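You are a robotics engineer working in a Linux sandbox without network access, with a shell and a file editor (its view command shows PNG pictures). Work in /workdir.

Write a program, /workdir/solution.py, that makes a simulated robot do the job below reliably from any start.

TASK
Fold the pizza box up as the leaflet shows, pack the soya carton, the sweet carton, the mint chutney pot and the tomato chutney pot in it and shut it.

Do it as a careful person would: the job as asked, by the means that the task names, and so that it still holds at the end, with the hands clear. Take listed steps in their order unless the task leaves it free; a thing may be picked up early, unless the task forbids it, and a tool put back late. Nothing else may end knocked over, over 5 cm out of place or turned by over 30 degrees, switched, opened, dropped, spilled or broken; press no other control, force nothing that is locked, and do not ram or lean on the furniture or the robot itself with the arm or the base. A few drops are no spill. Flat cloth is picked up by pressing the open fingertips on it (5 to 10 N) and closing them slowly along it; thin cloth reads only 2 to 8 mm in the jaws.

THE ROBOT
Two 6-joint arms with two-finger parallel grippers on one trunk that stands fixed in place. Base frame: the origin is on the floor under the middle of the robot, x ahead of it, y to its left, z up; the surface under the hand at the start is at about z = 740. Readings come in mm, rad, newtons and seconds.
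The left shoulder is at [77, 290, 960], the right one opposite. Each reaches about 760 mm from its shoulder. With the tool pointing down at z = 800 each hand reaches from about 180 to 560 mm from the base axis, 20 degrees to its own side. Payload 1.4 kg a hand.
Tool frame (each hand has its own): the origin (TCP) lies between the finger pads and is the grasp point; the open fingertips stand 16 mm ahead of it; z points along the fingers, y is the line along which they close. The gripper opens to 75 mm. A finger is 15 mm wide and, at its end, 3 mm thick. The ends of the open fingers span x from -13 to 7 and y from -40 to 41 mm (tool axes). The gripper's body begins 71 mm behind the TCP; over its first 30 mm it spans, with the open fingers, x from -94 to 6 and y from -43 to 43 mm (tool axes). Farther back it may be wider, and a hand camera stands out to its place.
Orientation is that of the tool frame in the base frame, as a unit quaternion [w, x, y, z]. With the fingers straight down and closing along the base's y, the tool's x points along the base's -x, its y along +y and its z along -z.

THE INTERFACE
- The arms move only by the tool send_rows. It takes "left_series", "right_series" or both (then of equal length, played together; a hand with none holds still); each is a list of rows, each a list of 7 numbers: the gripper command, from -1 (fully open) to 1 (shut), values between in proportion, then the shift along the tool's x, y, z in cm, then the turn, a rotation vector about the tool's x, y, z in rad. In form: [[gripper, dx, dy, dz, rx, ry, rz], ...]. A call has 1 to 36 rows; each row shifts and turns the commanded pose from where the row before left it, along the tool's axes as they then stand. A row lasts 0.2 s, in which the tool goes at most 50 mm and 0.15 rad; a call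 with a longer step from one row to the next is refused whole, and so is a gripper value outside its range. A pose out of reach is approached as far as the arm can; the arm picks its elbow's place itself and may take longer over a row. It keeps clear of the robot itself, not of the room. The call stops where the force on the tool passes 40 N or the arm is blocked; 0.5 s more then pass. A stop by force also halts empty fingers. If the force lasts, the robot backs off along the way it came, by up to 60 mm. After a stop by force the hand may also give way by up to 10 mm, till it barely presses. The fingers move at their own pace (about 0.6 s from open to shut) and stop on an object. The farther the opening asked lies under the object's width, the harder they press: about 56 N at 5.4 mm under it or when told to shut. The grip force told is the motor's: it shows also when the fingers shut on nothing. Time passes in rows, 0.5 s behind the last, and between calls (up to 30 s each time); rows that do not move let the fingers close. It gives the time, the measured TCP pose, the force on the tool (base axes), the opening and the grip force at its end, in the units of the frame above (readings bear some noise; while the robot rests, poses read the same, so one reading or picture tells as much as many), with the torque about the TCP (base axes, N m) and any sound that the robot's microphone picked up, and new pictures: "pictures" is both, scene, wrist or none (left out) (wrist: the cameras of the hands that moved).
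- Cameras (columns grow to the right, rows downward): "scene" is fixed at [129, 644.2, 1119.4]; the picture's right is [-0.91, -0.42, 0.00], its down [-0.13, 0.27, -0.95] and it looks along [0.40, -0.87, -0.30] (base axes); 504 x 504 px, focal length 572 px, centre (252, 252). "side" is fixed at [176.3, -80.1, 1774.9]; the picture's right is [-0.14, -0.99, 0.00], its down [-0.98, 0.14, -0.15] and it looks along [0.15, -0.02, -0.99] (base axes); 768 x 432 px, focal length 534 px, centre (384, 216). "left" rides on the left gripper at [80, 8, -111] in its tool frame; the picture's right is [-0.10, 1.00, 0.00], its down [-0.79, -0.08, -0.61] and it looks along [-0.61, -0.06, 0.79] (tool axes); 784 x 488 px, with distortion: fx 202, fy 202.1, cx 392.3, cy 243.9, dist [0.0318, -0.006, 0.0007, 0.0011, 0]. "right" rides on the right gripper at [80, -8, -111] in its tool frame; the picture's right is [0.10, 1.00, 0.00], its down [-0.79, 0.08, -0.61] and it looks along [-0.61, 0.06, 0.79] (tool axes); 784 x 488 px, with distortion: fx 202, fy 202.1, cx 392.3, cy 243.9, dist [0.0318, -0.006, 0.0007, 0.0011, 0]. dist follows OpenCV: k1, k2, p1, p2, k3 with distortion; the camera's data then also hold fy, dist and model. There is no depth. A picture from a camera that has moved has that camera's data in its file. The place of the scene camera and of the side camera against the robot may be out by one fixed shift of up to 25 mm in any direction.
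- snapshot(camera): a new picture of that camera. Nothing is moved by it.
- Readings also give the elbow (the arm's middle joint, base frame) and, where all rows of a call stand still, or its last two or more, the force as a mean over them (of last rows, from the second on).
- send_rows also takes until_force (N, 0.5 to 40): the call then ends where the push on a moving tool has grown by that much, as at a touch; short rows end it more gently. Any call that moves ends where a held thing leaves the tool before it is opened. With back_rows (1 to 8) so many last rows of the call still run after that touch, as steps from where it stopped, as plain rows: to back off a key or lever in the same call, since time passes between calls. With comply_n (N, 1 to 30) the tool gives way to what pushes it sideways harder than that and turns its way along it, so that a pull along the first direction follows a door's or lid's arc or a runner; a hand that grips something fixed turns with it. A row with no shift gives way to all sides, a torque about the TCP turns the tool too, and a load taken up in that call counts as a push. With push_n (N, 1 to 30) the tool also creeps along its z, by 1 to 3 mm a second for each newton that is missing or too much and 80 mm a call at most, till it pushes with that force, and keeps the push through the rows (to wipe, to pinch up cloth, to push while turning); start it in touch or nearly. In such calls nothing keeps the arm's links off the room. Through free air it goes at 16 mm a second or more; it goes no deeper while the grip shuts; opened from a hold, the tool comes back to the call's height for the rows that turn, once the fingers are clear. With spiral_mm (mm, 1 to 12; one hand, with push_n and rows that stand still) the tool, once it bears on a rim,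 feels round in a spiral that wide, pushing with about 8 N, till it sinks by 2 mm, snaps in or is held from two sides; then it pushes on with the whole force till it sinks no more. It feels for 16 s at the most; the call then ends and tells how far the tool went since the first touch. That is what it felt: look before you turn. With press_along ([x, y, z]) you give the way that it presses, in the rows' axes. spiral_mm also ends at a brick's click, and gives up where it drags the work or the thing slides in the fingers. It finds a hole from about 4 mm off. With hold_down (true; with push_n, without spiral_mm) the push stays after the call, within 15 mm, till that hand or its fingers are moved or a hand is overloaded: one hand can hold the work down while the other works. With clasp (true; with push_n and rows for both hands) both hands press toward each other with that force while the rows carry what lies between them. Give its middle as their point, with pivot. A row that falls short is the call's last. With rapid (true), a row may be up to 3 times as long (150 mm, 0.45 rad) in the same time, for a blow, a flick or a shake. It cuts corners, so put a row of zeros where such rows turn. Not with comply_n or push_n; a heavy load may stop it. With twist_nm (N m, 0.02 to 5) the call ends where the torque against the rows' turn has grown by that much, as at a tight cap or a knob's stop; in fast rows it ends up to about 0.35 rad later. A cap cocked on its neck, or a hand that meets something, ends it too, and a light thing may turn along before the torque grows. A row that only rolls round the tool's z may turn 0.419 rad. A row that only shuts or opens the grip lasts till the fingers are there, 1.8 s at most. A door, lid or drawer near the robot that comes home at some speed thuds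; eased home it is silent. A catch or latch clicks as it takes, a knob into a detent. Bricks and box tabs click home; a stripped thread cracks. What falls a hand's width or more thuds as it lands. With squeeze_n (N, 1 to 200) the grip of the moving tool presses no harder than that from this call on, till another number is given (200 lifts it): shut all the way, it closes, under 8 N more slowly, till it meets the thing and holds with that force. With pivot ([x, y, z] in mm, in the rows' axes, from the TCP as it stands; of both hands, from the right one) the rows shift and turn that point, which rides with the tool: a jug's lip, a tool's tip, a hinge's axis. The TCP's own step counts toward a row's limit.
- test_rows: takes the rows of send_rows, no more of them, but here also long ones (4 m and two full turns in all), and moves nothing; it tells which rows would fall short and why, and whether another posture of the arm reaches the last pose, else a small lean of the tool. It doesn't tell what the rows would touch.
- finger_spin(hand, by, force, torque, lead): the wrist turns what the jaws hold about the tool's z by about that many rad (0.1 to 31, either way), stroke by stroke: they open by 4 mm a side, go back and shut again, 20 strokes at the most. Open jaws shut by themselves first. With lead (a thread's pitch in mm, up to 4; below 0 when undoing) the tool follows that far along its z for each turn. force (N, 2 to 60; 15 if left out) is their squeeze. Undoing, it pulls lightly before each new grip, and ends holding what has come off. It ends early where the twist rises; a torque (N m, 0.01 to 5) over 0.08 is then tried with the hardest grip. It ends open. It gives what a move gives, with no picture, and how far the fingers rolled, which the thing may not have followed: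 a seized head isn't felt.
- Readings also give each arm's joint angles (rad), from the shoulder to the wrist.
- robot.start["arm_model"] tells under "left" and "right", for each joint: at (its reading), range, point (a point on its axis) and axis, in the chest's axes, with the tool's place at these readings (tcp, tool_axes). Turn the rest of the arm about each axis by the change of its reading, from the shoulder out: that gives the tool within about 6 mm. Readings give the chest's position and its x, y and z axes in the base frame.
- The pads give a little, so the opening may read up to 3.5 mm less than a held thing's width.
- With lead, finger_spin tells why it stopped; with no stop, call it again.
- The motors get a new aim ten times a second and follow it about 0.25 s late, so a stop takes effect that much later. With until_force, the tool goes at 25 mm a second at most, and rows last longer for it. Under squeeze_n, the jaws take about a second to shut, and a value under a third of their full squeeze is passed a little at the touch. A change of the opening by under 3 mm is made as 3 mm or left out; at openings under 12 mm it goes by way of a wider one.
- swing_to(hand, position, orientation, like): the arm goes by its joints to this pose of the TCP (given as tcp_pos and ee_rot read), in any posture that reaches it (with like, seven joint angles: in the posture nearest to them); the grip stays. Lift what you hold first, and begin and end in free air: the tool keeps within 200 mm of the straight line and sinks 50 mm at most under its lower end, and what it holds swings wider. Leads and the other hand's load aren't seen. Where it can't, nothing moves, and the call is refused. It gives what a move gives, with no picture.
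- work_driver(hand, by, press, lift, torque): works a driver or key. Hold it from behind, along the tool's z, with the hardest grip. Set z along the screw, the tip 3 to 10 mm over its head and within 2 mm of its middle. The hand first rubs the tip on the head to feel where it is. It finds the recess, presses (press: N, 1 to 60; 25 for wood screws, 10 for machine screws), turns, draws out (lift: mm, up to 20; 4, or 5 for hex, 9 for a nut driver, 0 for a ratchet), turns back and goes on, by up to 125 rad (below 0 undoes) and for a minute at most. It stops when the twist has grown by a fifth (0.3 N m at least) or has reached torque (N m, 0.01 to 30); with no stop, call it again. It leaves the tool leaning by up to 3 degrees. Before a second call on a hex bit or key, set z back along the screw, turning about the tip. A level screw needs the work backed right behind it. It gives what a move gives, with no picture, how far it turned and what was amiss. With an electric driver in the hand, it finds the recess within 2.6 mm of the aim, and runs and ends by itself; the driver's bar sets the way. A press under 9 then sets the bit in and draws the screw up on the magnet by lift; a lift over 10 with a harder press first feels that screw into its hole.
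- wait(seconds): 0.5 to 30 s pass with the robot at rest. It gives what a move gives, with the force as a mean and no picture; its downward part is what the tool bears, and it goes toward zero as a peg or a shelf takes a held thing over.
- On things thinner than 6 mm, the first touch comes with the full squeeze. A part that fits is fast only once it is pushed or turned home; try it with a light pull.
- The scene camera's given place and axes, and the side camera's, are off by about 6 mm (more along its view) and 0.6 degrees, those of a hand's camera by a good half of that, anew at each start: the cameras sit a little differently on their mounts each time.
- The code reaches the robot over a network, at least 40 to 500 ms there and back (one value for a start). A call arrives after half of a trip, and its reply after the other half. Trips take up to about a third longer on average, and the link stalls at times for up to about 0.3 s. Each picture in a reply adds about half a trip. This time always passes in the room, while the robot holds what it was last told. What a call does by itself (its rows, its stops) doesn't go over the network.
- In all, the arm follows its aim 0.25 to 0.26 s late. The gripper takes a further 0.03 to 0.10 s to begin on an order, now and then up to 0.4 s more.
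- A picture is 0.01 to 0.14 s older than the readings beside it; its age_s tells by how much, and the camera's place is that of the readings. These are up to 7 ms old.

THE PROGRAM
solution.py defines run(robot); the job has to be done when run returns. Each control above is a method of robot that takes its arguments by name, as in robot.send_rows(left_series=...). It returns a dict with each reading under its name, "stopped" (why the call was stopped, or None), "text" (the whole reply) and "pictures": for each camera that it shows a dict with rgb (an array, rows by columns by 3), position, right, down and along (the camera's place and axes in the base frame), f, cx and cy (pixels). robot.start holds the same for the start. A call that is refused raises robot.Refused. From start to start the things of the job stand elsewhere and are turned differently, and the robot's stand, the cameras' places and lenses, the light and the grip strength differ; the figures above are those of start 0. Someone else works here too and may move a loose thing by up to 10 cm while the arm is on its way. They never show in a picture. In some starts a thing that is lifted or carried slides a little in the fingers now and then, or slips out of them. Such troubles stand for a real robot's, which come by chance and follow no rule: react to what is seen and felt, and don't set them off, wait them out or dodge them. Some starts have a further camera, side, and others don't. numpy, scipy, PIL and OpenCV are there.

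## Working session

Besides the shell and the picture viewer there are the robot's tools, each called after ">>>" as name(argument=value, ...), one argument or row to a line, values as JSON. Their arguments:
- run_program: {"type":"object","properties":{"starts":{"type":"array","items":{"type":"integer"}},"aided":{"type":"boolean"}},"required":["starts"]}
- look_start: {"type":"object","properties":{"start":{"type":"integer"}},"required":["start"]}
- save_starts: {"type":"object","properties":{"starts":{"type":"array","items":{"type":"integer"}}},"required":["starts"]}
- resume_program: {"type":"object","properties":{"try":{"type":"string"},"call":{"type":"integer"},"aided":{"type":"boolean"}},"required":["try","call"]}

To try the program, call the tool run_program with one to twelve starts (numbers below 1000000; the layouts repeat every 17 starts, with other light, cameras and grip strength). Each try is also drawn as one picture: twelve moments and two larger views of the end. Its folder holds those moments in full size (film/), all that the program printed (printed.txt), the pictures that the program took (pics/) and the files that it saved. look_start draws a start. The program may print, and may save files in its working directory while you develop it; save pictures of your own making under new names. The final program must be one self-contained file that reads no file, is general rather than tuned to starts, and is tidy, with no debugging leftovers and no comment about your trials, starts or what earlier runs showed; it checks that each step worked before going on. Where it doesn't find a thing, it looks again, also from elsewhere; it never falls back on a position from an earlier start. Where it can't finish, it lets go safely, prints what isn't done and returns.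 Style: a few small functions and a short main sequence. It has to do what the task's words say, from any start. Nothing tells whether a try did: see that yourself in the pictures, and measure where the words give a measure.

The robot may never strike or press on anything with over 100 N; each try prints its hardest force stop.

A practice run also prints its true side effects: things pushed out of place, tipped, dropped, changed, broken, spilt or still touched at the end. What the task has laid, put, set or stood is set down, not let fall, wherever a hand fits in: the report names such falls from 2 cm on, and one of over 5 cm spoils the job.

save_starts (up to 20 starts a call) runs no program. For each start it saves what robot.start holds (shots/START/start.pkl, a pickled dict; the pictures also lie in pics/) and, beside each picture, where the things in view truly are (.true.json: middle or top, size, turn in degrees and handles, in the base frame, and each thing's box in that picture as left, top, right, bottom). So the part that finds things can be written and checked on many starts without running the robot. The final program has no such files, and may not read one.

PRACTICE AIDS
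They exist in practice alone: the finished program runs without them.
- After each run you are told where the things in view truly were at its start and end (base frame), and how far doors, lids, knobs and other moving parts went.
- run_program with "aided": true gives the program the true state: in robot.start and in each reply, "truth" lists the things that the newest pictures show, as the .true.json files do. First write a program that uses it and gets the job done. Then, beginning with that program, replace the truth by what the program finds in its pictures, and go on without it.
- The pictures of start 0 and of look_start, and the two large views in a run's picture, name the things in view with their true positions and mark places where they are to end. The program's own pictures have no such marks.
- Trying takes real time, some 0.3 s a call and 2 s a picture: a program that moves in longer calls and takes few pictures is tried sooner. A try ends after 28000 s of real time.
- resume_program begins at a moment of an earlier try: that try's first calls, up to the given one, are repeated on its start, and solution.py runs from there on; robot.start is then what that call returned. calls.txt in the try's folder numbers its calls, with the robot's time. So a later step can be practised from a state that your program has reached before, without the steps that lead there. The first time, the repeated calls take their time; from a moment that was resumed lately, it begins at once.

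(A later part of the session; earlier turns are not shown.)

```bash
cd /workdir && cat src/e_arm.py src/f_survey.py
```

```text
# ---------------------------------------------------------------- the arms

GIVE = 1 / vec(80, 80, 80, 10, 10, 10)          # rad per N m by which each motor gives way
FLEX = vec(1, 1, 1.7, 6, 6, 6) / 1000           # rad per N m by which each joint bends, unseen by its motor
STICKING = vec(6, 12, 13, 8, 7, 7) / 1000       # rad by which each joint trails its command
WRIST_TORQUE = 3.3                              # N m that the wrist bears without being taken for blocked
OPEN = 75.0
NO_FORCE = np.zeros(3)
TABLE_EDGE = 262.0          # beyond this x there is always table
SHELF = (192, 865)          # the robot's own shelf ends before this x and below this z; no command may enter it
HAND_CORNERS = vec((7, 26, -55), (7, -26, -55), (-99, 15, -65), (-99, -15, -65), (103, 0, -100))    # with the jaws shut


class Aim(NamedTuple):
    """A true TCP pose, the jaws' opening (None keeps it) and the force to exert at the tool point `at`; base frame."""
    p: np.ndarray
    R: np.ndarray
    jaws: float = None
    force: np.ndarray = NO_FORCE
    at: np.ndarray = TIP

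    def shifted(self, shift):
        return self._replace(p=self.p + shift)


def tip_at(point, R, jaws=None):
    return Aim(vec(*point) - R @ TIP, R, jaws)


def shelf_gap(p, R, jaws):
    """How far a hand stays ahead of the robot's shelf."""
    corners = p + (HAND_CORNERS + np.sign(HAND_CORNERS) * jaws / 2 * EY) @ R.T
    return min(corners[corners[:, 2] < SHELF[1], 0], default=np.inf) - SHELF[0]


class Arm:
    """Moves one soft arm to true poses: it allows for the arm's flaws, its friction and its give under a load."""

    def __init__(self, job, hand):
        self.job, self.world, self.hand = job, job.world, hand
        self.lag = np.array([-STICKING, STICKING])
        self.slack, self.jaws, self.force, self.at = np.zeros(6), OPEN, NO_FORCE, TIP
        self.meant, self.command = self.joints, None
        self.home = Aim(vec(250, 420 * SIDE[hand], 985), down(180 + 15 * SIDE[hand]), OPEN)

    @property
    def joints(self):
        return inverse(self.hand, *reading(self.job.reply, self.hand))[0]

    @property
    def width(self):
        return self.job.reply[self.hand + '_gripper_width']

    @property
    def grip(self):
        return self.job.reply[self.hand + '_grip_force']

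    def torques(self, q, force, lever):
        return forward(self.hand, q)[2].T @ np.r_[force, np.cross(lever, force)] / 1000

    def pose(self, q=None):
        """The true TCP pose at some joint readings of the unloaded arm, or else now."""
        if q is None:
            q = self.joints - FLEX * self.torques(self.joints, self.force, reading(self.job.reply, self.hand)[1] @ self.at)
        return self.world.tool(self.hand, q, self.slack[0])

    def point(self, on=TIP):
        """Where a point of the tool is, in the box frame."""
        p, R = self.pose()
        return (p + R @ on - self.world.origin) @ self.world.axes

    def solve(self, p, R):
        """The joint readings at a true pose, and their margin."""
        shift, turn = np.zeros(3), np.eye(3)
        for _ in range(4):
            q, margin = inverse(self.hand, p + shift, turn @ R)
            (p_read, R_read), (p_true, R_true) = forward(self.hand, q)[:2], self.pose(q)
            shift, turn = p_read - p_true, R_read @ R_true.T
        return q, margin

    def margin(self, *aims):
        return min(self.solve(aim.p, aim.R)[1] for aim in aims)

    def ease(self, *aims):
        """The least margin at some aims, with the robot's shelf counted in."""
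        solved = [(*self.solve(aim.p, aim.R), OPEN if aim.jaws is None else aim.jaws) for aim in aims]
        return min(min(margin, 0.1 + shelf_gap(*self.pose(q), jaws) / 80) for q, margin, jaws in solved)

    def swing(self, aim):
        """Goes to an aim through free air, whatever was commanded before."""
        q = self.solve(aim.p, aim.R)[0]
        self.slack = np.clip((q - self.joints) / STICKING, -1, 1)
        self.meant, self.force, self.command = q, NO_FORCE, forward(self.hand, q)[:2]
        self.job.call('swing_to', hand=self.hand, position=self.command[0].tolist(),
                      orientation=np.roll(Rotation.from_matrix(self.command[1]).as_quat(), 1).tolist(), like=np.insert(q, 2, 0).tolist())

    def rows_to(self, q, jaws, force, lever):
        """The rows that take the command on, so that the joints will read q under this force."""
        self.slack = np.clip(self.slack + 2 * (q - self.meant) / STICKING, -1, 1)
        for _ in range(4):
            p, R, _ = forward(self.hand, q + self.lag.mean(0) + self.slack * (self.lag[1] - self.lag[0]) / 2
                              + (GIVE + FLEX) * self.torques(q, force, lever))
            too_near = -shelf_gap(p, R, jaws)
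            if too_near < 1:
                break
            force = force + too_near / 7 * EX
        p0, R0 = self.command
        turn = rotvec_of(R0.T @ R)
        count = int(max(np.linalg.norm(p - p0) / 49, np.linalg.norm(turn) / 0.149)) + 1
        self.meant, self.command = q, (p, R)
        return [[float(np.clip(1 - 2 * jaws / OPEN, -1, 1)), *((p - p0) @ R0 @ spin(turn * i / count) / count / 10).tolist(),
                 *(turn / count).tolist()] for i in range(count)]

    def plan(self, aim, step, turn, by_joints):
        """The rows to an aim, in a straight line for the tool point that it names, or else by the joints."""
        (p0, R0), q0, jaws0, force0, at0 = self.pose(self.meant), self.meant, self.jaws, self.force, self.at
        q1 = self.solve(aim.p, aim.R)[0]
        aim = aim._replace(force=aim.force / max(1, np.abs(self.torques(q1, aim.force, aim.R @ aim.at)[3:]).max() / WRIST_TORQUE))
        self.jaws, self.force, self.at = jaws0 if aim.jaws is None else aim.jaws, aim.force, aim.at
        start, end, whole = p0 + R0 @ aim.at, aim.p + aim.R @ aim.at, rotvec_of(R0.T @ aim.R)
        load = np.linalg.norm(aim.force - force0) + np.linalg.norm(np.cross(R0 @ (aim.at - at0), force0)) / 100
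        count = 1 + int(max(np.linalg.norm(aim.p - p0) / step, np.linalg.norm(whole) / turn, load / 3,
                            by_joints * np.abs(q1 - q0).max() / turn))
        rows = []
        for share in np.arange(1, count + 1) / count:
            R = R0 @ spin(share * whole)
            q = q0 + share * (q1 - q0) if by_joints else self.solve(start + share * (end - start) - R @ aim.at, R)[0]
            jaws, force, at = (old + share * (new - old) for old, new in ((jaws0, self.jaws), (force0, aim.force), (at0, aim.at)))
            rows += self.rows_to(q, jaws, force, R @ at)
            check_hands(self, q)  #dev
        return rows

    def send(self, rows, **options):
        """Plays rows. A stop resets the commands of both hands, so the other hand then takes up its press again."""
        reply = self.job.call('send_rows', **{self.hand + '_series': rows}, **options)
        if reply['stopped']:
            other = self.job.left if self.hand == 'right' else self.job.right
            self.meant, self.force, self.command, other.command = self.joints, NO_FORCE, reading(reply, self.hand), reading(reply, other.hand)
            if other.force.any():
                other.send([row for share in np.linspace(0.2, 1, 5)
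                            for row in other.rows_to(other.meant, other.jaws, share * other.force, other.command[1] @ other.at)])
            raise Stopped(reply['stopped'])
        return reply

    def move(self, *aims, step=35, turn=0.11, by_joints=False, free=False, rest=0, **options):
        """Moves through aims; free says that nothing is touched at the end, so that the friction can be learnt."""
        if self.margin(*aims) < 0:
            raise Stuck(f'the {self.hand} hand cannot reach {aims[-1].p.round()}')
        before = self.joints
        if (aims[0].jaws or 0) > self.width:
            self.jaws = max(self.jaws, self.width)
        rows = [row for aim in aims for row in self.plan(aim, step, turn, by_joints)]
        rows += [[rows[-1][0], 0, 0, 0, 0, 0, 0]] * rest
        pictures = options.pop('pictures', 'none')
        for first in range(0, len(rows), 36):
            reply = self.send(rows[first:first + 36], pictures=pictures if first + 36 >= len(rows) else 'none', **options)
            astray = first + 36 >= len(rows) and np.linalg.norm(self.pose()[0] - aims[-1].p) > 60
            if astray or any('out of reach' in key for key in reply):
                self.swing(Aim(*self.pose()))
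                raise Stopped(f'the {self.hand} hand fell short')
        if free:
            self.learn_friction(before)

    def work_jaws(self, opening, squeeze=200):
        """Opens or shuts the jaws without moving the arm, and tells their width then."""
        self.jaws = opening
        self.send([[1 - 2 * opening / OPEN, 0, 0, 0, 0, 0, 0]], squeeze_n=squeeze)
        return self.width

    def learn_friction(self, before):
        trail = inverse(self.hand, *self.command)[0] - self.joints
        for joint, (way, moved) in enumerate(zip(self.slack, self.joints - before)):
            end = int(way > 0)
            if abs(way) > 0.95 and (way * moved > 0.003 or way * trail[joint] > way * self.lag[end, joint]):
                self.lag[end, joint] = np.clip(trail[joint], -0.04, 0.04)

    def settle(self, aim, tolerance=1.0):
        """Creeps up on an aim in free air."""
        for _ in range(4):
            p, R = self.pose()
            if np.linalg.norm(p + R @ aim.at - aim.p - aim.R @ aim.at) < tolerance:
                break
            error = self.solve(aim.p, aim.R)[0] - self.joints
            self.slack = np.where(np.abs(error) > 0.002, np.sign(error), self.slack)
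            self.move(aim, free=True)

    def follow(self, *aims, **options):
        """Moves through aims one by one; card that slips through the jaws ends a call, which is then taken up again."""
        for aim in aims:
            for last in (False, False, True):
                try:
                    self.move(aim, **options)
                    break
                except Stopped as stop:
                    if last or 'left the tool' not in str(stop):
                        raise

    def bear_down(self, aim, tolerance=9.0, **options):
        """Moves to an aim, and pushes down harder while the hand stays above it; tells whether it got there."""
        for extra in (0, 3, 6, 9):
            self.follow(aim._replace(force=aim.force - extra * EZ), **options)
            p, R = self.pose()
            if (p + R @ aim.at - aim.p - aim.R @ aim.at)[2] < tolerance:
                return True
        return False

    def travel(self, aim, height=TABLE + 130, **options):
        """Up to a height of the TCP, over to an aim and down to it."""
        way = [Aim(*self.pose(self.meant)), aim]
        lifted = [stop._replace(p=vec(*stop.p[:2], height)) for stop in way if stop.p[2] < height - 1]
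        self.move(*lifted, aim, by_joints=True, free=True, turn=0.14, **options)

    def withdraw(self, jaws=OPEN, height=TABLE + 90):
        """Lets go and rises along the fingers; the hand turns toward its posture at home only as far as its reach demands."""
        p, R = self.pose()
        self.meant = self.joints
        self.send(self.plan(Aim(p, R, jaws), 35, 0.11, False), squeeze_n=200)
        rise, turn = max(0, height - p[2]), rotvec_of(R.T @ self.home.R)
        ways = [Aim(p + rise * way, R @ spin(share * turn), jaws) for share in np.linspace(0, 0.5, 11) for way in (R[:, 2] / R[2, 2], EZ)]
        self.move(max(ways, key=lambda way: min(self.ease(way), 0.03)), step=15, free=True)

    def park(self):
        self.travel(self.home)

    def picture(self, aim=None, **options):
        """A picture of the hand's camera, from an aim or from where it is."""
        if aim is None:
            reply = self.job.robot.snapshot(camera=self.hand)
        else:
            self.travel(aim, rest=2, pictures='wrist', **options)
            reply = self.job.reply
        return labelled(reply['pictures'][self.hand], self.hand, self.job.reply, self.slack[0])


class Job:
    """The robot, its last readings and what is known of the box and the snacks."""

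    def __init__(self, robot):
        self.robot, self.reply, self.world = robot, robot.start, World()
        self.snacks, self.towel, self.table_edge, self.rolled, self.clicks = {}, None, TABLE_EDGE, False, 0
        self.left, self.right = Arm(self, 'left'), Arm(self, 'right')

    def call(self, control, **arguments):
        try:
            self.reply = getattr(self.robot, control)(**arguments)
        except self.robot.Refused as refusal:
            raise Stuck(f'the robot refused a move: {refusal}') from refusal
        self.clicks += str(self.reply.get('heard')).count('click')
        return self.reply

    def aim(self, point, R, jaws=None, force=NO_FORCE, on=TIP, at=None):
        """The aim that puts the tool point `on` at a point; point, orientation and force are given in the box frame."""
        origin, axes = self.world.origin, self.world.axes
        return Aim(origin + axes @ (vec(*point) - R @ on), axes @ R, jaws, axes @ vec(*force), on if at is None else at)


# ---------------------------------------------------------------- finding and moving the box

VIEWS = {'right': [((360, -200, 900), (180, 20, 180)), ((390, -140, 850), (115, 15, 90)), ((290, -160, 840), (135, 10, 0)),
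                   ((430, -260, 840), (200, 25, 200)), ((380, -300, 850), (260, 15, 270)), ((300, -260, 830), (230, 5, 0))],
         'left': [((330, 60, 900), (130, 20, 130)), ((380, 20, 850), (80, 25, 110)), ((270, 60, 850), (70, 12, 0)),
                  ((370, 70, 860), (120, 5, 90)), ((280, 0, 840), (170, 10, 120)), ((300, -30, 840), (210, 15, 120)),
                  ((440, -100, 815), (95, 35, 95)), ((330, -110, 810), (95, 35, 95)), ((330, -80, 810), (185, 8, 150))]}
CAMERA = vec(80, 0, -111)   # in the tool frame
CLEAR = 62.0                # a fingertip this high passes over the walls
BLANK_MIDDLE = vec(0, 72, 0)
BLANK_SPREAD = 145.0        # how far the flat blank's weight lies from its middle
# The notches in one side of the blank: mouth, seat, and the least and greatest heading at which a finger can push there.
NOTCHES = [(vec(129, 165, 0), vec(106, 153, 0), 140, 265), (vec(106, -168, 0), vec(90, -151, 0), 75, 195),
           (vec(100, 328, 0), vec(83, 313, 0), 170, 270)]


def survey(arm, turns):
    """Looks at the flat blank from several sides, which also shows the arm's flaws, and tells where this arm finds it."""
    world = arm.world
    before = world.state.copy(), world.spread.copy()
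    for enough in (5, 3):
        world.state, world.spread = (part.copy() for part in before)
        pictures = [arm.picture(tip_at(point, down(*way), OPEN), height=0) for point, way in VIEWS[arm.hand]]
        world.learn_fingertips(pictures)
        seen = 0
        for picture in pictures:
            if not seen:
                world.search(picture, turns)
            seen += world.see(picture, 80) > 0
        D('survey', seen, world.state[:3])  #dev
        if seen >= enough:
            return world.state[:3].copy()
    raise Stuck('the blank was not found')


def overhead(arm, x, y, height=340, yaw=0):
    """The aim that has a hand's camera look down on a point of the box."""
    lean = 27 if arm.hand == 'left' else 0
    return arm.job.aim(vec(x, y, 0) + rx(lean) @ (height * EZ), rx(lean) @ down(yaw, lean / 5), on=CAMERA)


def look(arm, *views, jaws=OPEN):
    """Finds the box, and the angles of the creases that are in doubt; a further view is taken only if need be."""
    world, (point, way) = arm.world, VIEWS[arm.hand][0]
    whole = overhead(arm, 85, 20, 310) if arm.hand == 'left' else overhead(arm, 65, 20)
    for view in (*views, whole, overhead(arm, 70, 20, 290), tip_at(point, down(*way))):
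        if arm.margin(view) > 0.02:
            picture = arm.picture(view._replace(jaws=jaws))
            if world.locate(picture, 58):
                D('look', '%d/%d' % tuple(SCORE), world.state[:3], *[f'{n}:{a:.0f}' for n, a, d in zip(CREASES, world.angles, world.doubts) if n in NEW])  #dev
                NEW.clear()  #dev
                return picture
            D('blind')  #dev
    raise Stuck('the box is out of sight')


def come_down(arm, point, R, jaws, height=CLEAR + 10):
    """Brings the fingertips straight down to a point of the box frame, without touching anything."""
    high, low = arm.job.aim((point[0], point[1], height), R, jaws), arm.job.aim(point, R, jaws)
    arm.travel(high, squeeze_n=200)
    arm.settle(high, 3)
    arm.move(low, step=15, free=True)
    arm.settle(low, 2)


def pin(arm, x, y, R, jaws=OPEN, press=20.0):
    """Holds the box's floor down on the table with the fingertips."""
    come_down(arm, (x, y, 17), R, jaws)
    arm.move(arm.job.aim((x, y, 0.5), R), arm.job.aim((x, y, 2.5), R, force=-press * EZ), step=4)


def unpin(arm):
    """Stops pressing, rises over the walls and draws back the way the hand leans."""
    p, R = arm.pose()
    arm.move(Aim(p, R), Aim(p + 8 * EZ, R), step=4)
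    away = -R[:, 2] * (1, 1, 0)
    arm.move(Aim(p + 50 * EZ + 25 * away, R), Aim(p + 75 * EZ + 100 * away, R), step=20, free=True)


def off(place, goal):
    """How far a place (x, y and heading) of the box is from another, weighted by what matters for the arms' reach."""
    shift = goal - place + (rz(goal[2]) - rz(place[2])) @ BLANK_MIDDLE
    return np.linalg.norm([1.2 * shift[0], 0.8 * shift[1], 2.6 * wrap(shift[2])])


def extent(place):
    """How far the flat blank reaches ahead and to the left, where the other things stand."""
    return (EDGE_POINT @ rz(-place[2])).max(0)[:2] + place[:2]


def shoved(place, seat, way):
    """The places through which the flat blank slides as a point of it is pushed at a heading, one for each 5 mm."""
    yaw, step, contact = place[2], rz(way) @ (5 * EX), vec(*place[:2], 0) + rz(place[2]) @ seat
    for _ in range(28):
        lever, contact = rz(yaw) @ (seat - BLANK_MIDDLE), contact + step
        yaw += np.degrees(np.cross(lever, step)[2] / (BLANK_SPREAD ** 2 + lever @ lever))
        yield vec(*(contact - rz(yaw) @ seat)[:2], yaw)


def best_shove(arm, goal):
    """The aims of the push within reach that brings the flat blank nearest to a place: into a notch, and on with it."""
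    def cost(after):
        return off(after, goal) + 2 * np.maximum(extent(after) - free, 0).sum()

    job, place = arm.job, arm.world.state[:3]
    free = np.maximum(extent(place), extent(goal) + 5)
    edge = job.table_edge = min(job.table_edge, (EDGE_POINT @ rz(-place[2]))[:, 0].min() + place[0] + 25)
    mirrored = [(mouth * (-1, 1, 1), seat * (-1, 1, 1), 180 - first, 180 - last) for mouth, seat, first, last in NOTCHES]
    shoves = [(*min((cost(after), 5 * count) for count, after in enumerate(shoved(place, seat, way), 1)), way, mouth, seat)
              for mouth, seat, first, last in NOTCHES + mirrored for way in place[2] + np.linspace(first, last, 16)]
    for _, length, way, mouth, seat in sorted(shoves, key=lambda shove: shove[0]):
        inward, along = (links(arm.hand)[0][1] - arm.world.origin) @ arm.world.axes - seat, rz(way - place[2]) @ EX
        lean = np.interp(np.hypot(*inward[:2]), (330, 630), (0, 43))
        for R in (down(heading(inward), lean, heading(inward)), *(rz(-place[2]) @ down(yaw, out) for out in (8, 18) for yaw in (90, 270))):
            aims = [job.aim(point, R, 0, force, TIP + 5 * EX * (lean > 5)) for point, force in (
                (mouth + 15 * EZ, NO_FORCE), (mouth, -2 * EZ), (seat, (seat - mouth) / 12 - 2 * EZ),
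                (seat + length * along, 2.5 * along - 2 * EZ))]
            if aims[1].p[0] > edge and arm.ease(aims[0].shifted(50 * EZ), *aims) > 0.08:
                D('shove', seat[:2], wrap(way), length, list(shoved(place, seat, way))[length // 5 - 1])  #dev
                return aims
    raise Stuck('the blank is out of reach')


def shove_blank(arm, goal):
    """Pushes the flat blank toward a place, with the shut fingertips sliding on the table."""
    over, *stroke = best_shove(arm, goal)
    arm.travel(over.shifted(50 * EZ), height=0, squeeze_n=200)
    arm.move(over, step=15, free=True)
    arm.settle(over, 2)
    arm.move(*stroke, step=8)
    D('shoved', arm.pose()[0] - stroke[-1].p)  #dev
    unpin(arm)


def pull_box(arm, goal):
    """Slides the box to a place by the wall that the hand pinches."""
    world, point, R = arm.world, arm.point(), arm.world.axes.T @ arm.pose()[1]
    world.state[:3] = goal
    arm.follow(arm.job.aim(point, R), step=12)
    arm.settle(arm.job.aim(point, R), 4)
    world.state[:2] += (world.axes @ (arm.point() - point))[:2]


def carry_box(arm, goal):
    """Takes the box by its far side and slides it to a place."""
    come_down(arm, (-90, 30, 22), down(90), 55)
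    if 1 < arm.work_jaws(0, 20) < 6:
        pull_box(arm, goal)
    arm.withdraw(45)


def place_box(arm, goal, within=12.0):
    """Brings the box to a place, unless it lies there within so many mm."""
    for tries in range(10):
        if off(arm.world.state[:3], goal) < within + 2 * tries:
            return
        (carry_box if arm.world.angle('side-') > 60 else shove_blank)(arm, goal)
        look(arm)
    raise Stuck('the box does not slide')
```

```bash
cd /workdir && cat src/g_fold.py src/h_two.py
```

```text
# ---------------------------------------------------------------- creasing

# For each level crease: x and y where one hand holds the card down, and where along the crease the other lifts and folds.
HOLDS = {'side-': (15, -42, 65, 30), 'side+': (-5, -42, 65, 30), 'wing-': (24, 176, 282, 244), 'wing+': (-35, 156, 280, 225),
         'flap': (25, 188, -24, -24)}


class Straddle:
    """A hand over a level crease, with its inner finger over the card and its outer finger at the panel's edge.

    Places are given by how far they lie outside the crease and above the table. A positive lean raises the outer finger;
    the pitch leans the hand along the crease, away from the other hand.
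    """

    def __init__(self, arm, crease, along, pitch):
        panel = PANELS[crease]
        self.arm, self.out, self.length = arm, panel.out, (panel.outline @ panel.out[:2]).max() - panel.at
        self.hinge = panel.at * panel.out + along * np.abs(np.cross(panel.out, EZ))
        self.pitch = pitch * abs(panel.out[0])
        self.sense = min((1, -1), key=lambda s: abs(arm.solve(*arm.job.aim(self.hinge, down(heading(self.out) + 90 * s))[:2])[0][5]))

    def aim(self, finger, out, up, lean, width, push=(0, 0), jaws=None):
        """The aim that has the tip of the outer (1) or inner (-1) finger at a place and pushes outward and upward with it."""
        across = rz(heading(self.out))
        R = across @ ry(-lean) @ across.T @ down(heading(self.out) + 90 * self.sense, self.pitch, 90)
        corner = TIP + vec(6 * np.sign(R[1, 0] * self.pitch), finger * self.sense * width / 2, 0)
        return self.arm.job.aim(self.hinge + out * self.out + up * EZ, R, jaws or width, push[0] * self.out + push[1] * EZ, corner)

    def station(self, angle, push=0.0, gap=0.0, climb=0.0):
        """The aim of the outer finger that holds the panel at an angle: by its edge, and from upright on by its face."""
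        (s, c), radius = sincos(angle), self.length - 12
        lean, width = np.interp(angle, (40, 160), (-6, 0)), np.interp(angle, (30, 90, 160), (60, 40, 30))
        if angle > 90:
            return self.aim(1, radius * c + 1.5 * s + gap, radius * s + 1.5 * (1 - c), lean, width, push * vec(-s, c) + climb * vec(c, s))
        rise = np.interp(angle, (12, 30, 90), (-0.2, 0.3, 0.1))
        return self.aim(1, self.length * c + gap, max(1.5, self.length * s - 12), lean, width, (-push, push * rise + climb))

    def contact(self):
        """The angle at which the outer finger holds the panel, and how much nearer the crease than meant its tip lies."""
        tip = self.arm.point(self.arm.at) - self.hinge
        out, up = tip @ self.out, tip[2]
        if out < 0:
            return heading((out, up - 3)) % 360, self.length - 12 - np.hypot(out, up - 3)
        angle = np.degrees(np.arccos(min(out / self.length, 0.95)))
        return angle, self.length * sincos(angle)[0] - 12 - up

    def descend(self, aim):
        high = aim._replace(p=vec(*aim.p[:2], TABLE + CLEAR + 20))
        self.arm.travel(high, height=0, squeeze_n=200)
        self.arm.settle(high, 4)
        self.arm.move(aim, step=15, free=True)
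        self.arm.settle(aim, 2)

    def lift_edge(self):
        """Stands on the inner finger, takes the flat panel's edge with the very tip of the outer one and leans over with it.

        Tells whether the edge went so far that it stays clear of the table.
        """
        def stand(lean, drag, jaws=self.length - 6):
            return self.aim(-1, foot, 2.5, lean, max(jaws, arm.width - 1), (-drag, -23), jaws)

        arm, foot = self.arm, self.length + 7 - OPEN
        self.descend(self.aim(-1, foot, 9, 1, OPEN))
        arm.move(self.aim(-1, foot, 0.5, 1, OPEN), stand(1, 2, OPEN), stand(-4.3, 2, OPEN), step=4)
        arm.follow(stand(-4.3, 5), squeeze_n=8, rest=3)
        arm.follow(stand(-2, 7), turn=0.01)
        for lean, turn in ((1, 0.015), (18, 0.06), (27, 0.07)):
            arm.follow(stand(lean, 7.5), turn=turn, squeeze_n=12)
            if arm.grip < 2:
                break
        D('edge', lean, arm.width, arm.grip)  #dev
        arm.follow(stand(min(lean, 8), 0, OPEN), self.aim(-1, foot, 12, 2, OPEN), squeeze_n=200)
        return lean > 20

    def fold_over(self, rest, peak):
        """Sweeps a raised panel upright, presses it on step by step to the peak angle and lets it spring back."""
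        arm, start, push = self.arm, max(12, rest - 15), 3.5
        self.descend(self.station(start, gap=9).shifted(3 * EZ))
        arm.move(self.station(start, gap=6), *(self.station(angle, 5 if rest < 40 else np.interp(angle - rest, (0, 30), (0, 3)))
                                               for angle in np.arange(start, max(rest + 25, 75), 10)), step=5)
        angle, low = self.contact()
        trace = [round(angle), round(low)]  #dev
        for _ in range(14):
            if angle > peak - 3 or push > 12:
                break
            arm.move(self.station(min(angle + 18, peak), push, climb=np.clip(0.12 * low, -1.5, 2.5)), step=6)
            before, (angle, low) = angle, self.contact()
            push += 1.5 * (angle < before + 7)
            trace += [round(angle), round(low)]  #dev
        D('peak', *[f'{a}/{b}' for a, b in zip(trace[::2], trace[1::2])], push)  #dev
        arm.move(*map(self.station, np.linspace(angle, min(angle, 75), 5)), self.aim(1, 20, CLEAR, 0, 48), step=12, free=True)


def bend(holder, folder, crease, least, place):
    """Lifts a flat panel's edge and folds the panel over, with the card held down, till it rests at the least angle or more."""
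    world, (x, y, lift_at, fold_at) = folder.world, HOLDS[crease]
    for more in range(0, 24, 4):
        rest = world.angle(crease)
        if rest > least - more / 2:
            return
        if off(world.state[:3], place) > 24:
            holder.park()
            place_box(folder, place)
        lifter, sweeper = Straddle(folder, crease, lift_at, 0), Straddle(folder, crease, fold_at, 28)
        folder.travel(sweeper.station(90).shifted(vec(0, -40, 70)), height=0)
        pin(holder, x, y, down(-80, 47, -70) if PANELS[crease].parent == 'lid' else rx(34) @ down(0, 10), 0, 20)
        world.expect(crease, 10, 5)
        if rest > 20 or any(lifter.lift_edge() for _ in range(2)):
            world.expect(crease, 58, 24)
            sweeper.fold_over(rest, min(least + 72 + more, 170))
        unpin(holder)
        look(folder, sweeper.aim(1, -10, 100, 0, OPEN))
    raise Stuck(f'the {crease} panel does not stay up')


# ---------------------------------------------------------------- folding with both hands

PACKING_PLACE = vec(365, -100, 182)     # x, y and heading of the box where both hands reach all of it
ROLLING_PLACE = vec(388, -180, 184)
HEEL = vec(-94, 0, -71)                 # the far lower edge of the gripper's body

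# Stations of the hand that works the front: y and z of a fingertip, the lean, the jaws' width and the push along y and z.
RAISE = vec((-211, 5, 28, 75, 0, 0), (-208, 0, 28, 75, 1, -1.5), (-188, 0, 28, 75, 1.5, -1), (-188, 10, 28, 75, 2.5, 0.5),
            (-187, 24, 28, 75, 2.5, 1), (-179, 42, 28, 75, 2.5, 1), (-160, 56, 28, 75, 2.5, 1), (-136, 68, 28, 75, 2, 0.5),
            (-112, 76, 28, 75, 2, 0), (-90, 78, 28, 75, 2, 0), (-125, 76, 28, 75, 0, 0), (-150, 125, 28, 75, 0, 0))
ROLL = vec((-190, 56, 26, 0, 0, 0), (-150, 58, 26, 0, 0, 0), (-128, 68, 26, 0, 1, 0), (-108, 75, 26, 10, 2, 0),
           (-88, 79, 24, 35, 3.5, 0), (-69, 78, 20, 60, 3.5, -1.5), (-55, 67, 15, 68, 2, -3), (-49, 51, 10, 68, 0, -4),
           (-53, 35, 6, 64, -1.5, -5), (-64, 23, 3, 56, -2.5, -5), (-74, 16, 1, 45, -3, -4), (-79, 14, 0, 24, -1, -2))
ROLL_AGAIN = vec((-140, 64, 50, 46, 0, 0), (-108, 69, 50, 46, 1.5, 0), (-88, 76, 50, 46, 3, 0), (-67, 77, 50, 46, 3.5, -1.5),
                 (-55, 67, 35, 50, 3, -3), (-49, 51, 20, 50, 2, -4), (-53, 35, 8, 46, 0, -5), (-64, 23, 3, 45, -2.5, -5), *ROLL[-2:])


def sweep_ear(arm, side, end):
    """Sweeps an ear round its upright crease, so far that it stays turned in and yet springs against the wall that rises."""
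    job, R = arm.job, down(0, 22, 45 * end) if side < 0 else down(0, 18, 90 * end)
    way = [vec(side * (86.5 - 46 * s), end * (88.2 + 46 * c), 31 - 8 * max(c, 0)) for s, c in map(sincos, np.linspace(-50, 156, 17))]
    way[0] = way[0] + (10 * side * (side > 0), 8 * end, 0)
    come_down(arm, way[0], R, 0)
    arm.move(*(job.aim(station, R) for station in way[1:]), step=8)
    for push in (0.7, 1.4, 2.1):
        if end * (arm.point() - way[-1])[1] > 2:
            arm.move(job.aim(way[-1], R, force=-push * end * EY))
    D('ear', arm.point() - way[-1])  #dev
    arm.move(*(job.aim(station, R) for station in way[-2:6:-1]), step=10)
    arm.move(job.aim(way[7] + 55 * EZ, R), step=15, free=True)


def pinch_side(arm, side, end, angle=87):
    """Pinches a side near the floor, leaning away from that end of the box; gives the aim that keeps the side upright."""
    y, lean = (-70, 35) if end > 0 else (50, 25)
    point, R = (87 * side, y, 10), ry((90 - angle) * side) @ down(-90 * end, lean, -90 * end)
    come_down(arm, (91 * side, y, 10), R, 62)
    arm.move(arm.job.aim(point, R, 30))
    if not 1 < arm.work_jaws(0, 30) < 6:
        raise Stuck('the side is not in the jaws')
    return arm.job.aim(point, R)


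def turn_ear(holder, pusher, side, end):
    """One hand holds the box down by a side and keeps that upright; the other turns the side's ear."""
    hold = pinch_side(holder, side, end)
    holder.move(hold._replace(force=-12 * EZ))
    sweep_ear(pusher, side, end)
    holder.move(hold)
    holder.withdraw(45, TABLE + 100)


def front_stations(job, table, finger):
    """The aims for a table of stations: finger is 1 for the fingertip nearer the lid, -1 for the other."""
    return [job.aim((60, y, z), rx(lean) @ down(0, np.interp(y, (-160, -80), (0, 5))), width, (0, *push), TIP - finger * width / 2 * EY)
            for y, z, lean, width, *push in table]


def reach_down(arm, aim):
    arm.travel(aim.shifted(60 * EZ), squeeze_n=200)
    arm.settle(aim.shifted(60 * EZ), 3)
    arm.move(aim, step=15, free=True)
    arm.settle(aim, 1.5)


def lift_front(holder, pusher):
    """One hand tips the box up by a side, so that a finger of the other gets under the front and can sweep it upright."""
    job, hold = holder.job, pinch_side(holder, 1, -1)
    way = front_stations(job, RAISE, -1)
    reach_down(pusher, way[0])
    tipped = Aim(hold.p + job.world.axes @ vec(0, 2, 17), job.world.axes @ rx(-3) @ ry(3) @ job.world.axes.T @ hold.R)
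    holder.follow(tipped, step=5, free=True)
    holder.settle(tipped, 2)
    pusher.move(*way[1:3], step=7)
    D('under', pusher.point(pusher.at), holder.point())  #dev
    holder.follow(hold, hold._replace(force=-20 * EZ), step=4)
    D('down', pusher.point(pusher.at), holder.point())  #dev
    pusher.follow(*way[3:], step=7)
    holder.follow(hold)
    holder.withdraw(45, TABLE + 100)


def roll_front(arm):
    """Pushes the front wall upright and rolls its top and inner wall over the ears, down into the box."""
    way = front_stations(arm.job, ROLL_AGAIN if arm.job.rolled else ROLL, 1)
    reach_down(arm, way[0])
    arm.job.rolled = True
    for crease, angle in (('front', 50), ('top', 40), ('inner', 35)):
        arm.world.expect(crease, angle, 15)
    for aim in way[1:]:
        if aim.force[2] > -2.5:
            arm.follow(aim, step=7)
        elif not arm.bear_down(aim, step=7):
            raise Stuck('the inner wall does not go down')
        D('roll', arm.point(arm.at)[1:], arm.force[2])  #dev


def pinch_roll(arm):
    """Closes the jaws over the rolled wall near its end, and tells whether its three layers lie between them."""
    aim = arm.job.aim((60, -88.2, 16), down(0, 5), 14)
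    for _ in range(3):
        arm.follow(aim, step=7)
        if arm.point()[0] > 52:
            break
        aim = aim.shifted((60 - arm.point()[0]) * arm.world.axes[:, 0])
    for press in (2, 4, 6):
        if arm.work_jaws(0, 25 + 5 * press) < 11.5:
            break
        D('jam', arm.point(), arm.width, arm.grip)  #dev
        arm.work_jaws(arm.width + 8)
        arm.follow(aim.shifted(-7 * EZ)._replace(jaws=None, force=-press * EZ))
    arm.work_jaws(0, 40)
    D('pinch', arm.point(), arm.width, arm.grip)  #dev
    return 6.5 < arm.width < 11.5 and arm.point()[2] < 30


def press_tabs(arm):
    """Pinches the rolled wall, which lines the tabs up, and leans the gripper's heel on it; as the pinch slackens they go home."""
    job, point = arm.job, vec(*arm.point()[:2], 17) + 3 * EX
    arm.work_jaws(11)
    arm.follow(job.aim(point + 5 * EZ, down(0, -22)), turn=0.05)
    for press in (21, 24, 26, 28):
        arm.follow(job.aim(point + 2 * EZ, down(0, -25), at=HEEL), step=3)
        arm.work_jaws(0, 30)
        arm.follow(job.aim(point, down(0, -25), force=-press * EZ, at=HEEL), step=3, squeeze_n=8)
        arm.work_jaws(12)
        D('press', press, arm.point(), vec(*job.reply['left_force']))  #dev
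        if job.clicks:
            break
    arm.follow(job.aim(point + 5 * EZ, down(0, -22), 14), job.aim(point + 22 * EZ, down(0, -10), 45))
    arm.move(job.aim(point + 60 * EZ, down(0, 5), OPEN), step=15)


def lift_lid(holder, lifter):
    """Holds the floor down and swings the back wall upright, with the lid, by a wing that pivots in the jaws."""
    job, wing = holder.job, holder.world.angle('wing+')
    R = down(90, 90 - wing, 0)

    def station(back, lid):
        return job.aim(folded('wing+', vec(110, 252, 0), {'back': back, 'lid': lid, 'wing+': wing}), rx(0.28 * back) @ R, on=vec(-7, 0, 4))

    pin(holder, -20, -22, rx(27) @ down(0, 8), 0, 16)
    come_down(lifter, folded('wing+', vec(98, 259, 0), {'wing+': wing}), R, 45)
    if 1 < lifter.work_jaws(0, 20) < 6:
        lifter.move(*(station(back, 4) for back in (5, 15, 30, 45, 60, 75, 84)), step=15)
        D('up')  #dev
        lifter.move(*(station(back, -1) for back in (75, 60, 45, 33)), step=15)
    D('lifted', lifter.width)  #dev
    lifter.withdraw(30, lifter.pose()[0][2] + 60)
    lifter.move(Aim(*lifter.pose()).shifted(45 * job.world.axes[:, 0]))
    unpin(holder)


def on_lid(job, back, lid, press=0.0):
    """The aim of shut fingers that push the lid from behind: by its far edge while it overhangs, then by its face."""
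    R, angles = rx(-30) @ down(0, 12), {'back': back, 'lid': lid}
    if back + lid < 77:
        return job.aim(folded('lid', vec(0, 314.7, -HALF_CARD), angles), R, 0, on=vec(0, 13.8, -19))
    return job.aim(folded('lid', vec(0, 272, -HALF_CARD), angles), R, 0, -press * EZ, on=TIP + np.interp(lid, (30, 90), (3, 0)) * EY)


def tuck_lid(guide, pusher):
    """One hand swings the lid down; the other holds the front wall and, like a shoehorn, guides the flap in behind it."""
    job = guide.job
    come_down(guide, (15, -78, 60), rx(42) @ down(0, 10), 0, 90)
    guide.move(job.aim((15, -78, 48), rx(42) @ down(0, 10), force=-10 * EZ), step=4)
    start = min(job.world.angle('back') - 14, 20)
    pusher.travel(on_lid(job, start, 5).shifted(job.world.axes @ vec(40, 50, 80)), height=0)
    pusher.move(on_lid(job, start, 5).shifted(job.world.axes @ vec(0, 30, 0)), free=True)
    pusher.move(*(on_lid(job, back, 8) for back in np.linspace(start, 91, 7)), step=20)
    pusher.move(*(on_lid(job, 90, lid) for lid in (20, 35, 50, 61)), step=10)
    D('lid', pusher.point())  #dev
    guide.move(job.aim((15, -74, 50), rx(18) @ down(0, 10), force=-2 * EZ), turn=0.05)
    D('horn', guide.point())  #dev
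    pusher.move(*(on_lid(job, 90, lid) for lid in (68, 75, 82)), step=7)
    tucked = pusher.point()[2] < 79
    D('lid', pusher.point())  #dev
    if not tucked:
        pusher.move(on_lid(job, 90, 55), step=10)
    guide.move(Aim(*guide.pose()), *(job.aim(point, rx(25) @ down(0, 10)) for point in ((15, -92, 90), (15, -135, 110))), step=10)
    D('horn out')  #dev
    if tucked:
        pusher.move(on_lid(job, 90, 87), on_lid(job, 90, 90, 3), step=5)
        D('pressed', pusher.point())  #dev
    unpin(pusher)
```

```bash
cd /workdir && cat src/i_items.py src/j_pack.py src/j_towel.py
```

```text
# ---------------------------------------------------------------- finding the snacks

BOARD = 8.0                 # the thickness of the board on which the snacks are served
GRAIN, PATTERN = 1.5, 38    # mm per pixel of the views in which snacks are sought, and half a pattern's width in pixels


class Snack(NamedTuple):
    """A carton has a white label in a coloured border, a pot a coloured disc in a white rim; label holds their half sizes."""
    name: str
    size: tuple
    label: tuple
    hues: tuple
    place: tuple            # x, y and the heading of the hand in the box frame

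    @property
    def round(self):
        return self.size[0] == self.size[1]

    def outline(self, grow=0.0):
        a, b = vec(*self.label) + grow
        if self.round:
            return a * vec(*[(c, s, 0) for s, c in map(sincos, range(0, 360, 9))])
        corners = vec((a, b, 0), (-a, b, 0), (-a, -b, 0), (a, -b, 0))
        return np.vstack([np.linspace(p, q, 10, endpoint=False) for p, q in zip(corners, np.roll(corners, -1, 0))])


SNACKS = (Snack('soya carton', (100, 52, 32), (44.5, 20.5), (40, 67), (-43, 28, -90)),
          Snack('sweet carton', (72, 42, 24), (31.8, 16.8), (68, 95), (32, 46, 0)),
          Snack('mint chutney pot', (46, 46, 30), (20, 20), (100, 190), (7, -37, 0)),
          Snack('tomato chutney pot', (46, 46, 30), (20, 20), (-60, 34), (46, -3, -118)))


def colour_share(colours, hues, pale=0.25):
    """How fully, from 0 to 1, colours are of a hue; what is paler than `pale` doesn't count."""
    red, green, blue = np.moveaxis(np.log(colours + 4), -1, 0)
    chroma = red - green - 0.05 + 1j * (green - blue - 0.08)
    hue = np.degrees(np.angle(chroma))
    return (((hue - hues[0]) % 360 < hues[1] - hues[0]) * np.clip((np.abs(chroma) / pale - 1) / 2, 0, 1)).astype(np.float32)


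def band(snack, yaw, inner, outer):
    """A pattern that takes the mean between two outlines of a snack's top; an inner of None takes all within the outer."""
    pattern = np.zeros((2 * PATTERN + 1,) * 2, np.float32)
    for value, grow in ((1, outer), (0, inner)):
        if grow is not None:
            cv2.fillPoly(pattern, [np.round(((snack.outline(grow) @ rz(-yaw))[:, :2] / GRAIN + PATTERN) * 16).astype(np.int32)], value, shift=4)
    return pattern / pattern.sum()


def likeness(snack, colours):
    """For each heading, how much each place of a view from above looks like a snack's top.

    A pot's lid may glare, so that it is told by its thin white rim and only faintly by its colour.
    """
    def mean(values, pattern):
        return cv2.matchTemplate(values, pattern, cv2.TM_CCORR)

    if snack.round:
        ridge = cv2.morphologyEx(np.log(colours.min(2) + 10), cv2.MORPH_TOPHAT, cv2.getStructuringElement(cv2.MORPH_ELLIPSE, (7, 7)))
        rim = mean(np.clip(ridge / 0.2, 0, 1), band(snack, 0, 0, 2.5) - band(snack, 0, -5, -2.5))
        return [(0, rim * np.clip(1.5 * mean(colour_share(colours, snack.hues, 0.08), band(snack, 0, None, -1)), 0, 1))]
    share = colour_share(colours, snack.hues)
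    return [(yaw, mean(share, band(snack, yaw, -0.7, 3.3) - band(snack, yaw, None, -0.7))) for yaw in range(0, 180, 5)]


def spot(snack, picture, camera, around, radius):
    """The middle of a snack's top and its heading, near a point that lies at the top's height; None if it isn't there."""
    grid, best = table_grid(-radius - 60, radius + 60, -radius - 60, radius + 60, GRAIN, 0) + around, (0,)
    for yaw, scores in likeness(snack, colours_at(picture, project(picture, camera, grid))):
        _, score, _, (column, row) = cv2.minMaxLoc(scores)
        best = max(best, (score, *grid[row + PATTERN, column + PATTERN], yaw))
    SCORE[0] = best[0]  #dev
    return vec(*best[1:]) if best[0] > (0.45 if snack.round else 0.25) else None


def fit_top(snack, picture, camera, found):
    """Refines what spot found on the label's edge, whose size also tells the height."""
    def cost(change):
        middle = found[:3] + vec(*change[:2], 0) + change[2] * (found[:3] - camera[0]) / (found[2] - camera[0][2])
        rings = vec(snack.outline(1.6), snack.outline(-1.6)) @ rz(-found[3] - change[3]) + middle
        outside, inside = colours_at(picture, project(picture, camera, rings))[..., 2].mean(1)
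        return (inside - outside if snack.round else outside - inside), vec(*middle, found[3] + change[3])

    simplex = np.vstack([np.zeros(4), np.diag([1.0, 1.0, 4.0, 2.0])])
    return cost(minimize(lambda change: cost(change)[0], np.zeros(4), method='Nelder-Mead',
                         options=dict(initial_simplex=simplex, xatol=0.05, fatol=0.02)).x)[1]


SCORE = [0, 0]  #dev


# ---------------------------------------------------------------- packing

SNACK_VIEWS = [((350, 170, 950), (170, 12, 170)), ((430, 120, 900), (110, 20, 130)), ((420, 330, 930), (215, 15, 200)),
               ((270, 230, 920), (165, 0, 0)), ((360, -10, 900), (150, 20, 130))]
SQUEEZE = 10.0


def search_snacks(arm, snacks):
    """Looks over the table till all these snacks have been seen, and notes where they are."""
    missing = list(snacks)
    for point, way in SNACK_VIEWS:
        picture = arm.picture(tip_at(point, down(*way), OPEN))
        for snack in list(missing):
            found = spot(snack, picture, arm.world.camera(picture), vec(400, 170, TABLE + BOARD + snack.size[2]), 360)
            D('search', snack.name[:5], found, '%.2f' % SCORE[0], quiet=True)  #dev
            if found is not None:
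                arm.job.snacks[snack] = found
                missing.remove(snack)
        if not missing:
            return
    raise Stuck(f'the {missing[0].name} was not found')


def measure(arm, snack, picture, around, radius):
    """The middle of a snack's top and its heading in a near picture, or None."""
    camera = arm.world.camera(picture)
    found = spot(snack, picture, camera, around[:3], radius)
    found = found if found is None else fit_top(snack, picture, camera, found)
    D('measure', snack.name[:5], found, '%.2f' % SCORE[0], true_item(snack))  #dev
    return found


def holding(snack, top, yaw, lean, jaws=None):
    """The aim of a hand at this heading and lean that has the middle of a snack's top at a point."""
    return tip_at(top[:3] - 18 * EZ, down(yaw, lean, yaw), jaws)


def berth(world, snack):
    """Where the middle of a snack's top is to lie in the box, and the heading of the hand that sets it down."""
    x, y, yaw = snack.place
    return world.origin + world.axes @ vec(x, y, 2 * HALF_CARD + snack.size[2]), world.state[2] + yaw


def choose_hold(arm, snack):
    """The heading and lean of the hand with which it best reaches both a snack and its berth."""
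    top, (goal, goal_yaw) = arm.job.snacks[snack], berth(arm.world, snack)

    def merit(hold):
        aims = holding(snack, top, *hold), holding(snack, goal, goal_yaw, hold[1])
        there, here = (arm.ease(aim, aim.shifted(65 * EZ)) for aim in aims)
        return min(there, here, 0.2) + 0.01 * there - 0.001 * abs(hold[1] - 18)

    yaws = np.arange(0, 360, 30) if snack.round else top[3] + vec(0, 180)
    return max(((yaw, lean) for yaw in yaws for lean in range(6, 35, 4)), key=merit)


def approach(arm, snack):
    """Brings the open hand over a snack, wherever that now lies, and tells the hold to take it with."""
    snacks = arm.job.snacks
    for _ in range(5):
        yaw, lean = choose_hold(arm, snack)
        picture = arm.picture(holding(snack, snacks[snack], yaw, lean, OPEN).shifted(60 * EZ), height=TABLE + 110, squeeze_n=200)
        before, found = snacks[snack], measure(arm, snack, picture, snacks[snack], 120)
        if found is None:
            search_snacks(arm, [snack])
            continue
        snacks[snack], turn = found, 0 if snack.round else wrap(2 * (found[3] - yaw)) / 2
        if np.linalg.norm(found[:2] - before[:2]) < 18 and abs(turn) < 12:
            return yaw + turn, lean
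    raise Stuck(f'the {snack.name} was not found')


def holds(arm, snack):
    return arm.grip > 2 and abs(arm.width - snack.size[1] + 2) < 7


def pick(arm, snack, yaw, lean):
    """Takes a snack and lifts it over the height of the walls; gives the aim at which it was taken."""
    top = arm.job.snacks[snack].copy()
    top[2] = np.clip(top[2] + 3 - snack.size[2], TABLE + 2, TABLE + BOARD) + snack.size[2]
    aim = holding(snack, top, yaw, lean)
    for height, tolerance in ((28, 2), (0, 1.5)):
        arm.move(aim.shifted(height * EZ)._replace(jaws=snack.size[1] + 20), step=12, free=True)
        arm.settle(aim.shifted(height * EZ), tolerance)
    arm.work_jaws(0, SQUEEZE)
    D('grasp', arm.width, arm.grip)  #dev
    if holds(arm, snack):
        arm.move(aim.shifted(58 * EZ), step=15, free=True)
    return aim


def lower(arm, aim):
    """Brings a held snack down to an aim; where it lands on something on the way, it is lifted again. Tells whether it got there."""
    for height, tolerance in ((60, 2), (36, 1.5), (18, 2), (0, 2)):
        arm.move(aim.shifted(height * EZ), step=12, free=height > 0)
        arm.settle(aim.shifted(height * EZ), tolerance)
        if arm.pose()[0][2] - aim.p[2] - height > 6:
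            arm.move(aim.shifted(64 * EZ), step=12, free=True)
            return False
    D('down', arm.pose()[0] - aim.p)  #dev
    return True


def release(arm, snack):
    arm.work_jaws(snack.size[1] + 7)
    arm.move(Aim(*arm.pose()).shifted(60 * EZ), step=12, free=True)


def put(arm, snack, lean):
    """Carries a snack over its berth, sees how it sits in the jaws, and sets it down there; tells whether it did."""
    world = arm.world
    for again in (False, True):
        if again:
            look(arm, jaws=None)
        goal, yaw = berth(world, snack)
        picture = arm.picture(holding(snack, goal, yaw, lean).shifted(64 * EZ), height=0, step=25)
        p, R = arm.pose()
        held = p + R @ TIP + 18 * EZ
        found = measure(arm, snack, picture, held, 25)
        slid = NO_FORCE if found is None else np.clip(R @ ((found[:3] - held) @ R * (1, 0, 1)), (-20, -20, -8), (20, 20, 2))
        D('over', 'slid', slid, arm.width)  #dev
        if (again or world.has_stayed(picture)) and lower(arm, holding(snack, goal, yaw, lean).shifted(-slid)):
            arm.job.snacks[snack] = vec(*goal, yaw)
            return True
    return False


def is_packed(arm, snack, picture):
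    """Whether a picture shows a snack standing on the box's floor, clear of where the wings and the flap come down."""
    world = arm.world
    found = measure(arm, snack, picture, berth(world, snack)[0], 60)
    if found is None:
        return False
    arm.job.snacks[snack] = found
    x, y, z = ((snack.outline(4) @ rz(-found[3]) + found[:3] - world.origin) @ world.axes).T
    return np.abs(x).max() < 78 and y.min() > -68 and y.max() < 88 and z[0] < snack.size[2] + 18


def pack_snack(arm, snack):
    """Takes a snack to the box. One that can't be set down there goes back to where it stood, so that it is never let fall."""
    yaw, lean = approach(arm, snack)
    taken_at = pick(arm, snack, yaw, lean)
    try:
        if holds(arm, snack) and put(arm, snack, lean):
            return release(arm, snack)
    except Stuck as mishap:
        print(f'With the {snack.name}: {mishap}.')
    if not holds(arm, snack):
        return arm.withdraw(min(OPEN, arm.width + 25), TABLE + 100)
    arm.travel(taken_at.shifted(60 * EZ), height=TABLE + 100)
    arm.move(taken_at, step=12)
    release(arm, snack)


# ---------------------------------------------------------------- the towel

def beside_blank(world):
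    return world.origin + world.axes @ vec(-180, 250, 20)


def reaching(arm, point, lean, jaws):
    """The aim of a hand that points away from its shoulder, with its fingertips at a point."""
    inward = heading(links(arm.hand)[0][1] - point)
    return tip_at(point, down(inward, lean, inward), jaws)


def towel_middle(picture, camera, around):
    """The middle of the biggest patch of red checks near a point; None if there is none."""
    grid = table_grid(-300, 300, -300, 300, 3, 0) + around
    red = (colour_share(colours_at(picture, project(picture, camera, grid)), (-8, 24)) > 0.15).astype(np.uint8)
    _, _, patches, middles = cv2.connectedComponentsWithStats(cv2.morphologyEx(red, cv2.MORPH_CLOSE, np.ones((15, 15))))
    area, column, row = max(zip(patches[1:, cv2.CC_STAT_AREA], *middles[1:].T), default=(0, 0, 0))
    SCORE[0] = area  #dev
    return grid[round(row), round(column)] if area > 600 else None


def find_towel(arm, around):
    """Looks out toward a point for the towel."""
    shoulder = links(arm.hand)[0][1]
    picture = arm.picture(reaching(arm, shoulder + rz(heading(around - shoulder)) @ vec(545, 0, -60), 32, OPEN))
    found = towel_middle(picture, arm.world.camera(picture), around)
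    D('towel', found, SCORE[0], SPY.T.get('towel', {}).get('centre'))  #dev
    return found


def move_towel(arm, start, goal):
    """Takes the crumpled towel a little before its middle and draws it off the blank's edge and over the table."""
    def hold(middle, height, jaws=None):
        return reaching(arm, middle + back * inward + height * EZ, 44, jaws)

    inward = rz(heading(links(arm.hand)[0][1] - goal)) @ EX
    for back in range(25, 70, 5):
        if arm.margin(hold(goal, 70)) > 0.06:
            break
    arm.travel(hold(start, 80, OPEN), squeeze_n=200)
    arm.move(hold(start, -4), step=12)
    D('towel grip', arm.work_jaws(0, 25), back)  #dev
    aside = [hold(start - far * arm.world.axes[:, 0], 8) for far in range(100, -1, -10)]
    arm.follow(max(aside, key=lambda aim: min(arm.margin(aim), 0.05)), hold(goal, 12), hold(goal, -2), step=15)
    D('towel there', arm.width)  #dev
    arm.work_jaws(OPEN)
    arm.move(hold(goal, 85).shifted(50 * inward), step=15, free=True)
```

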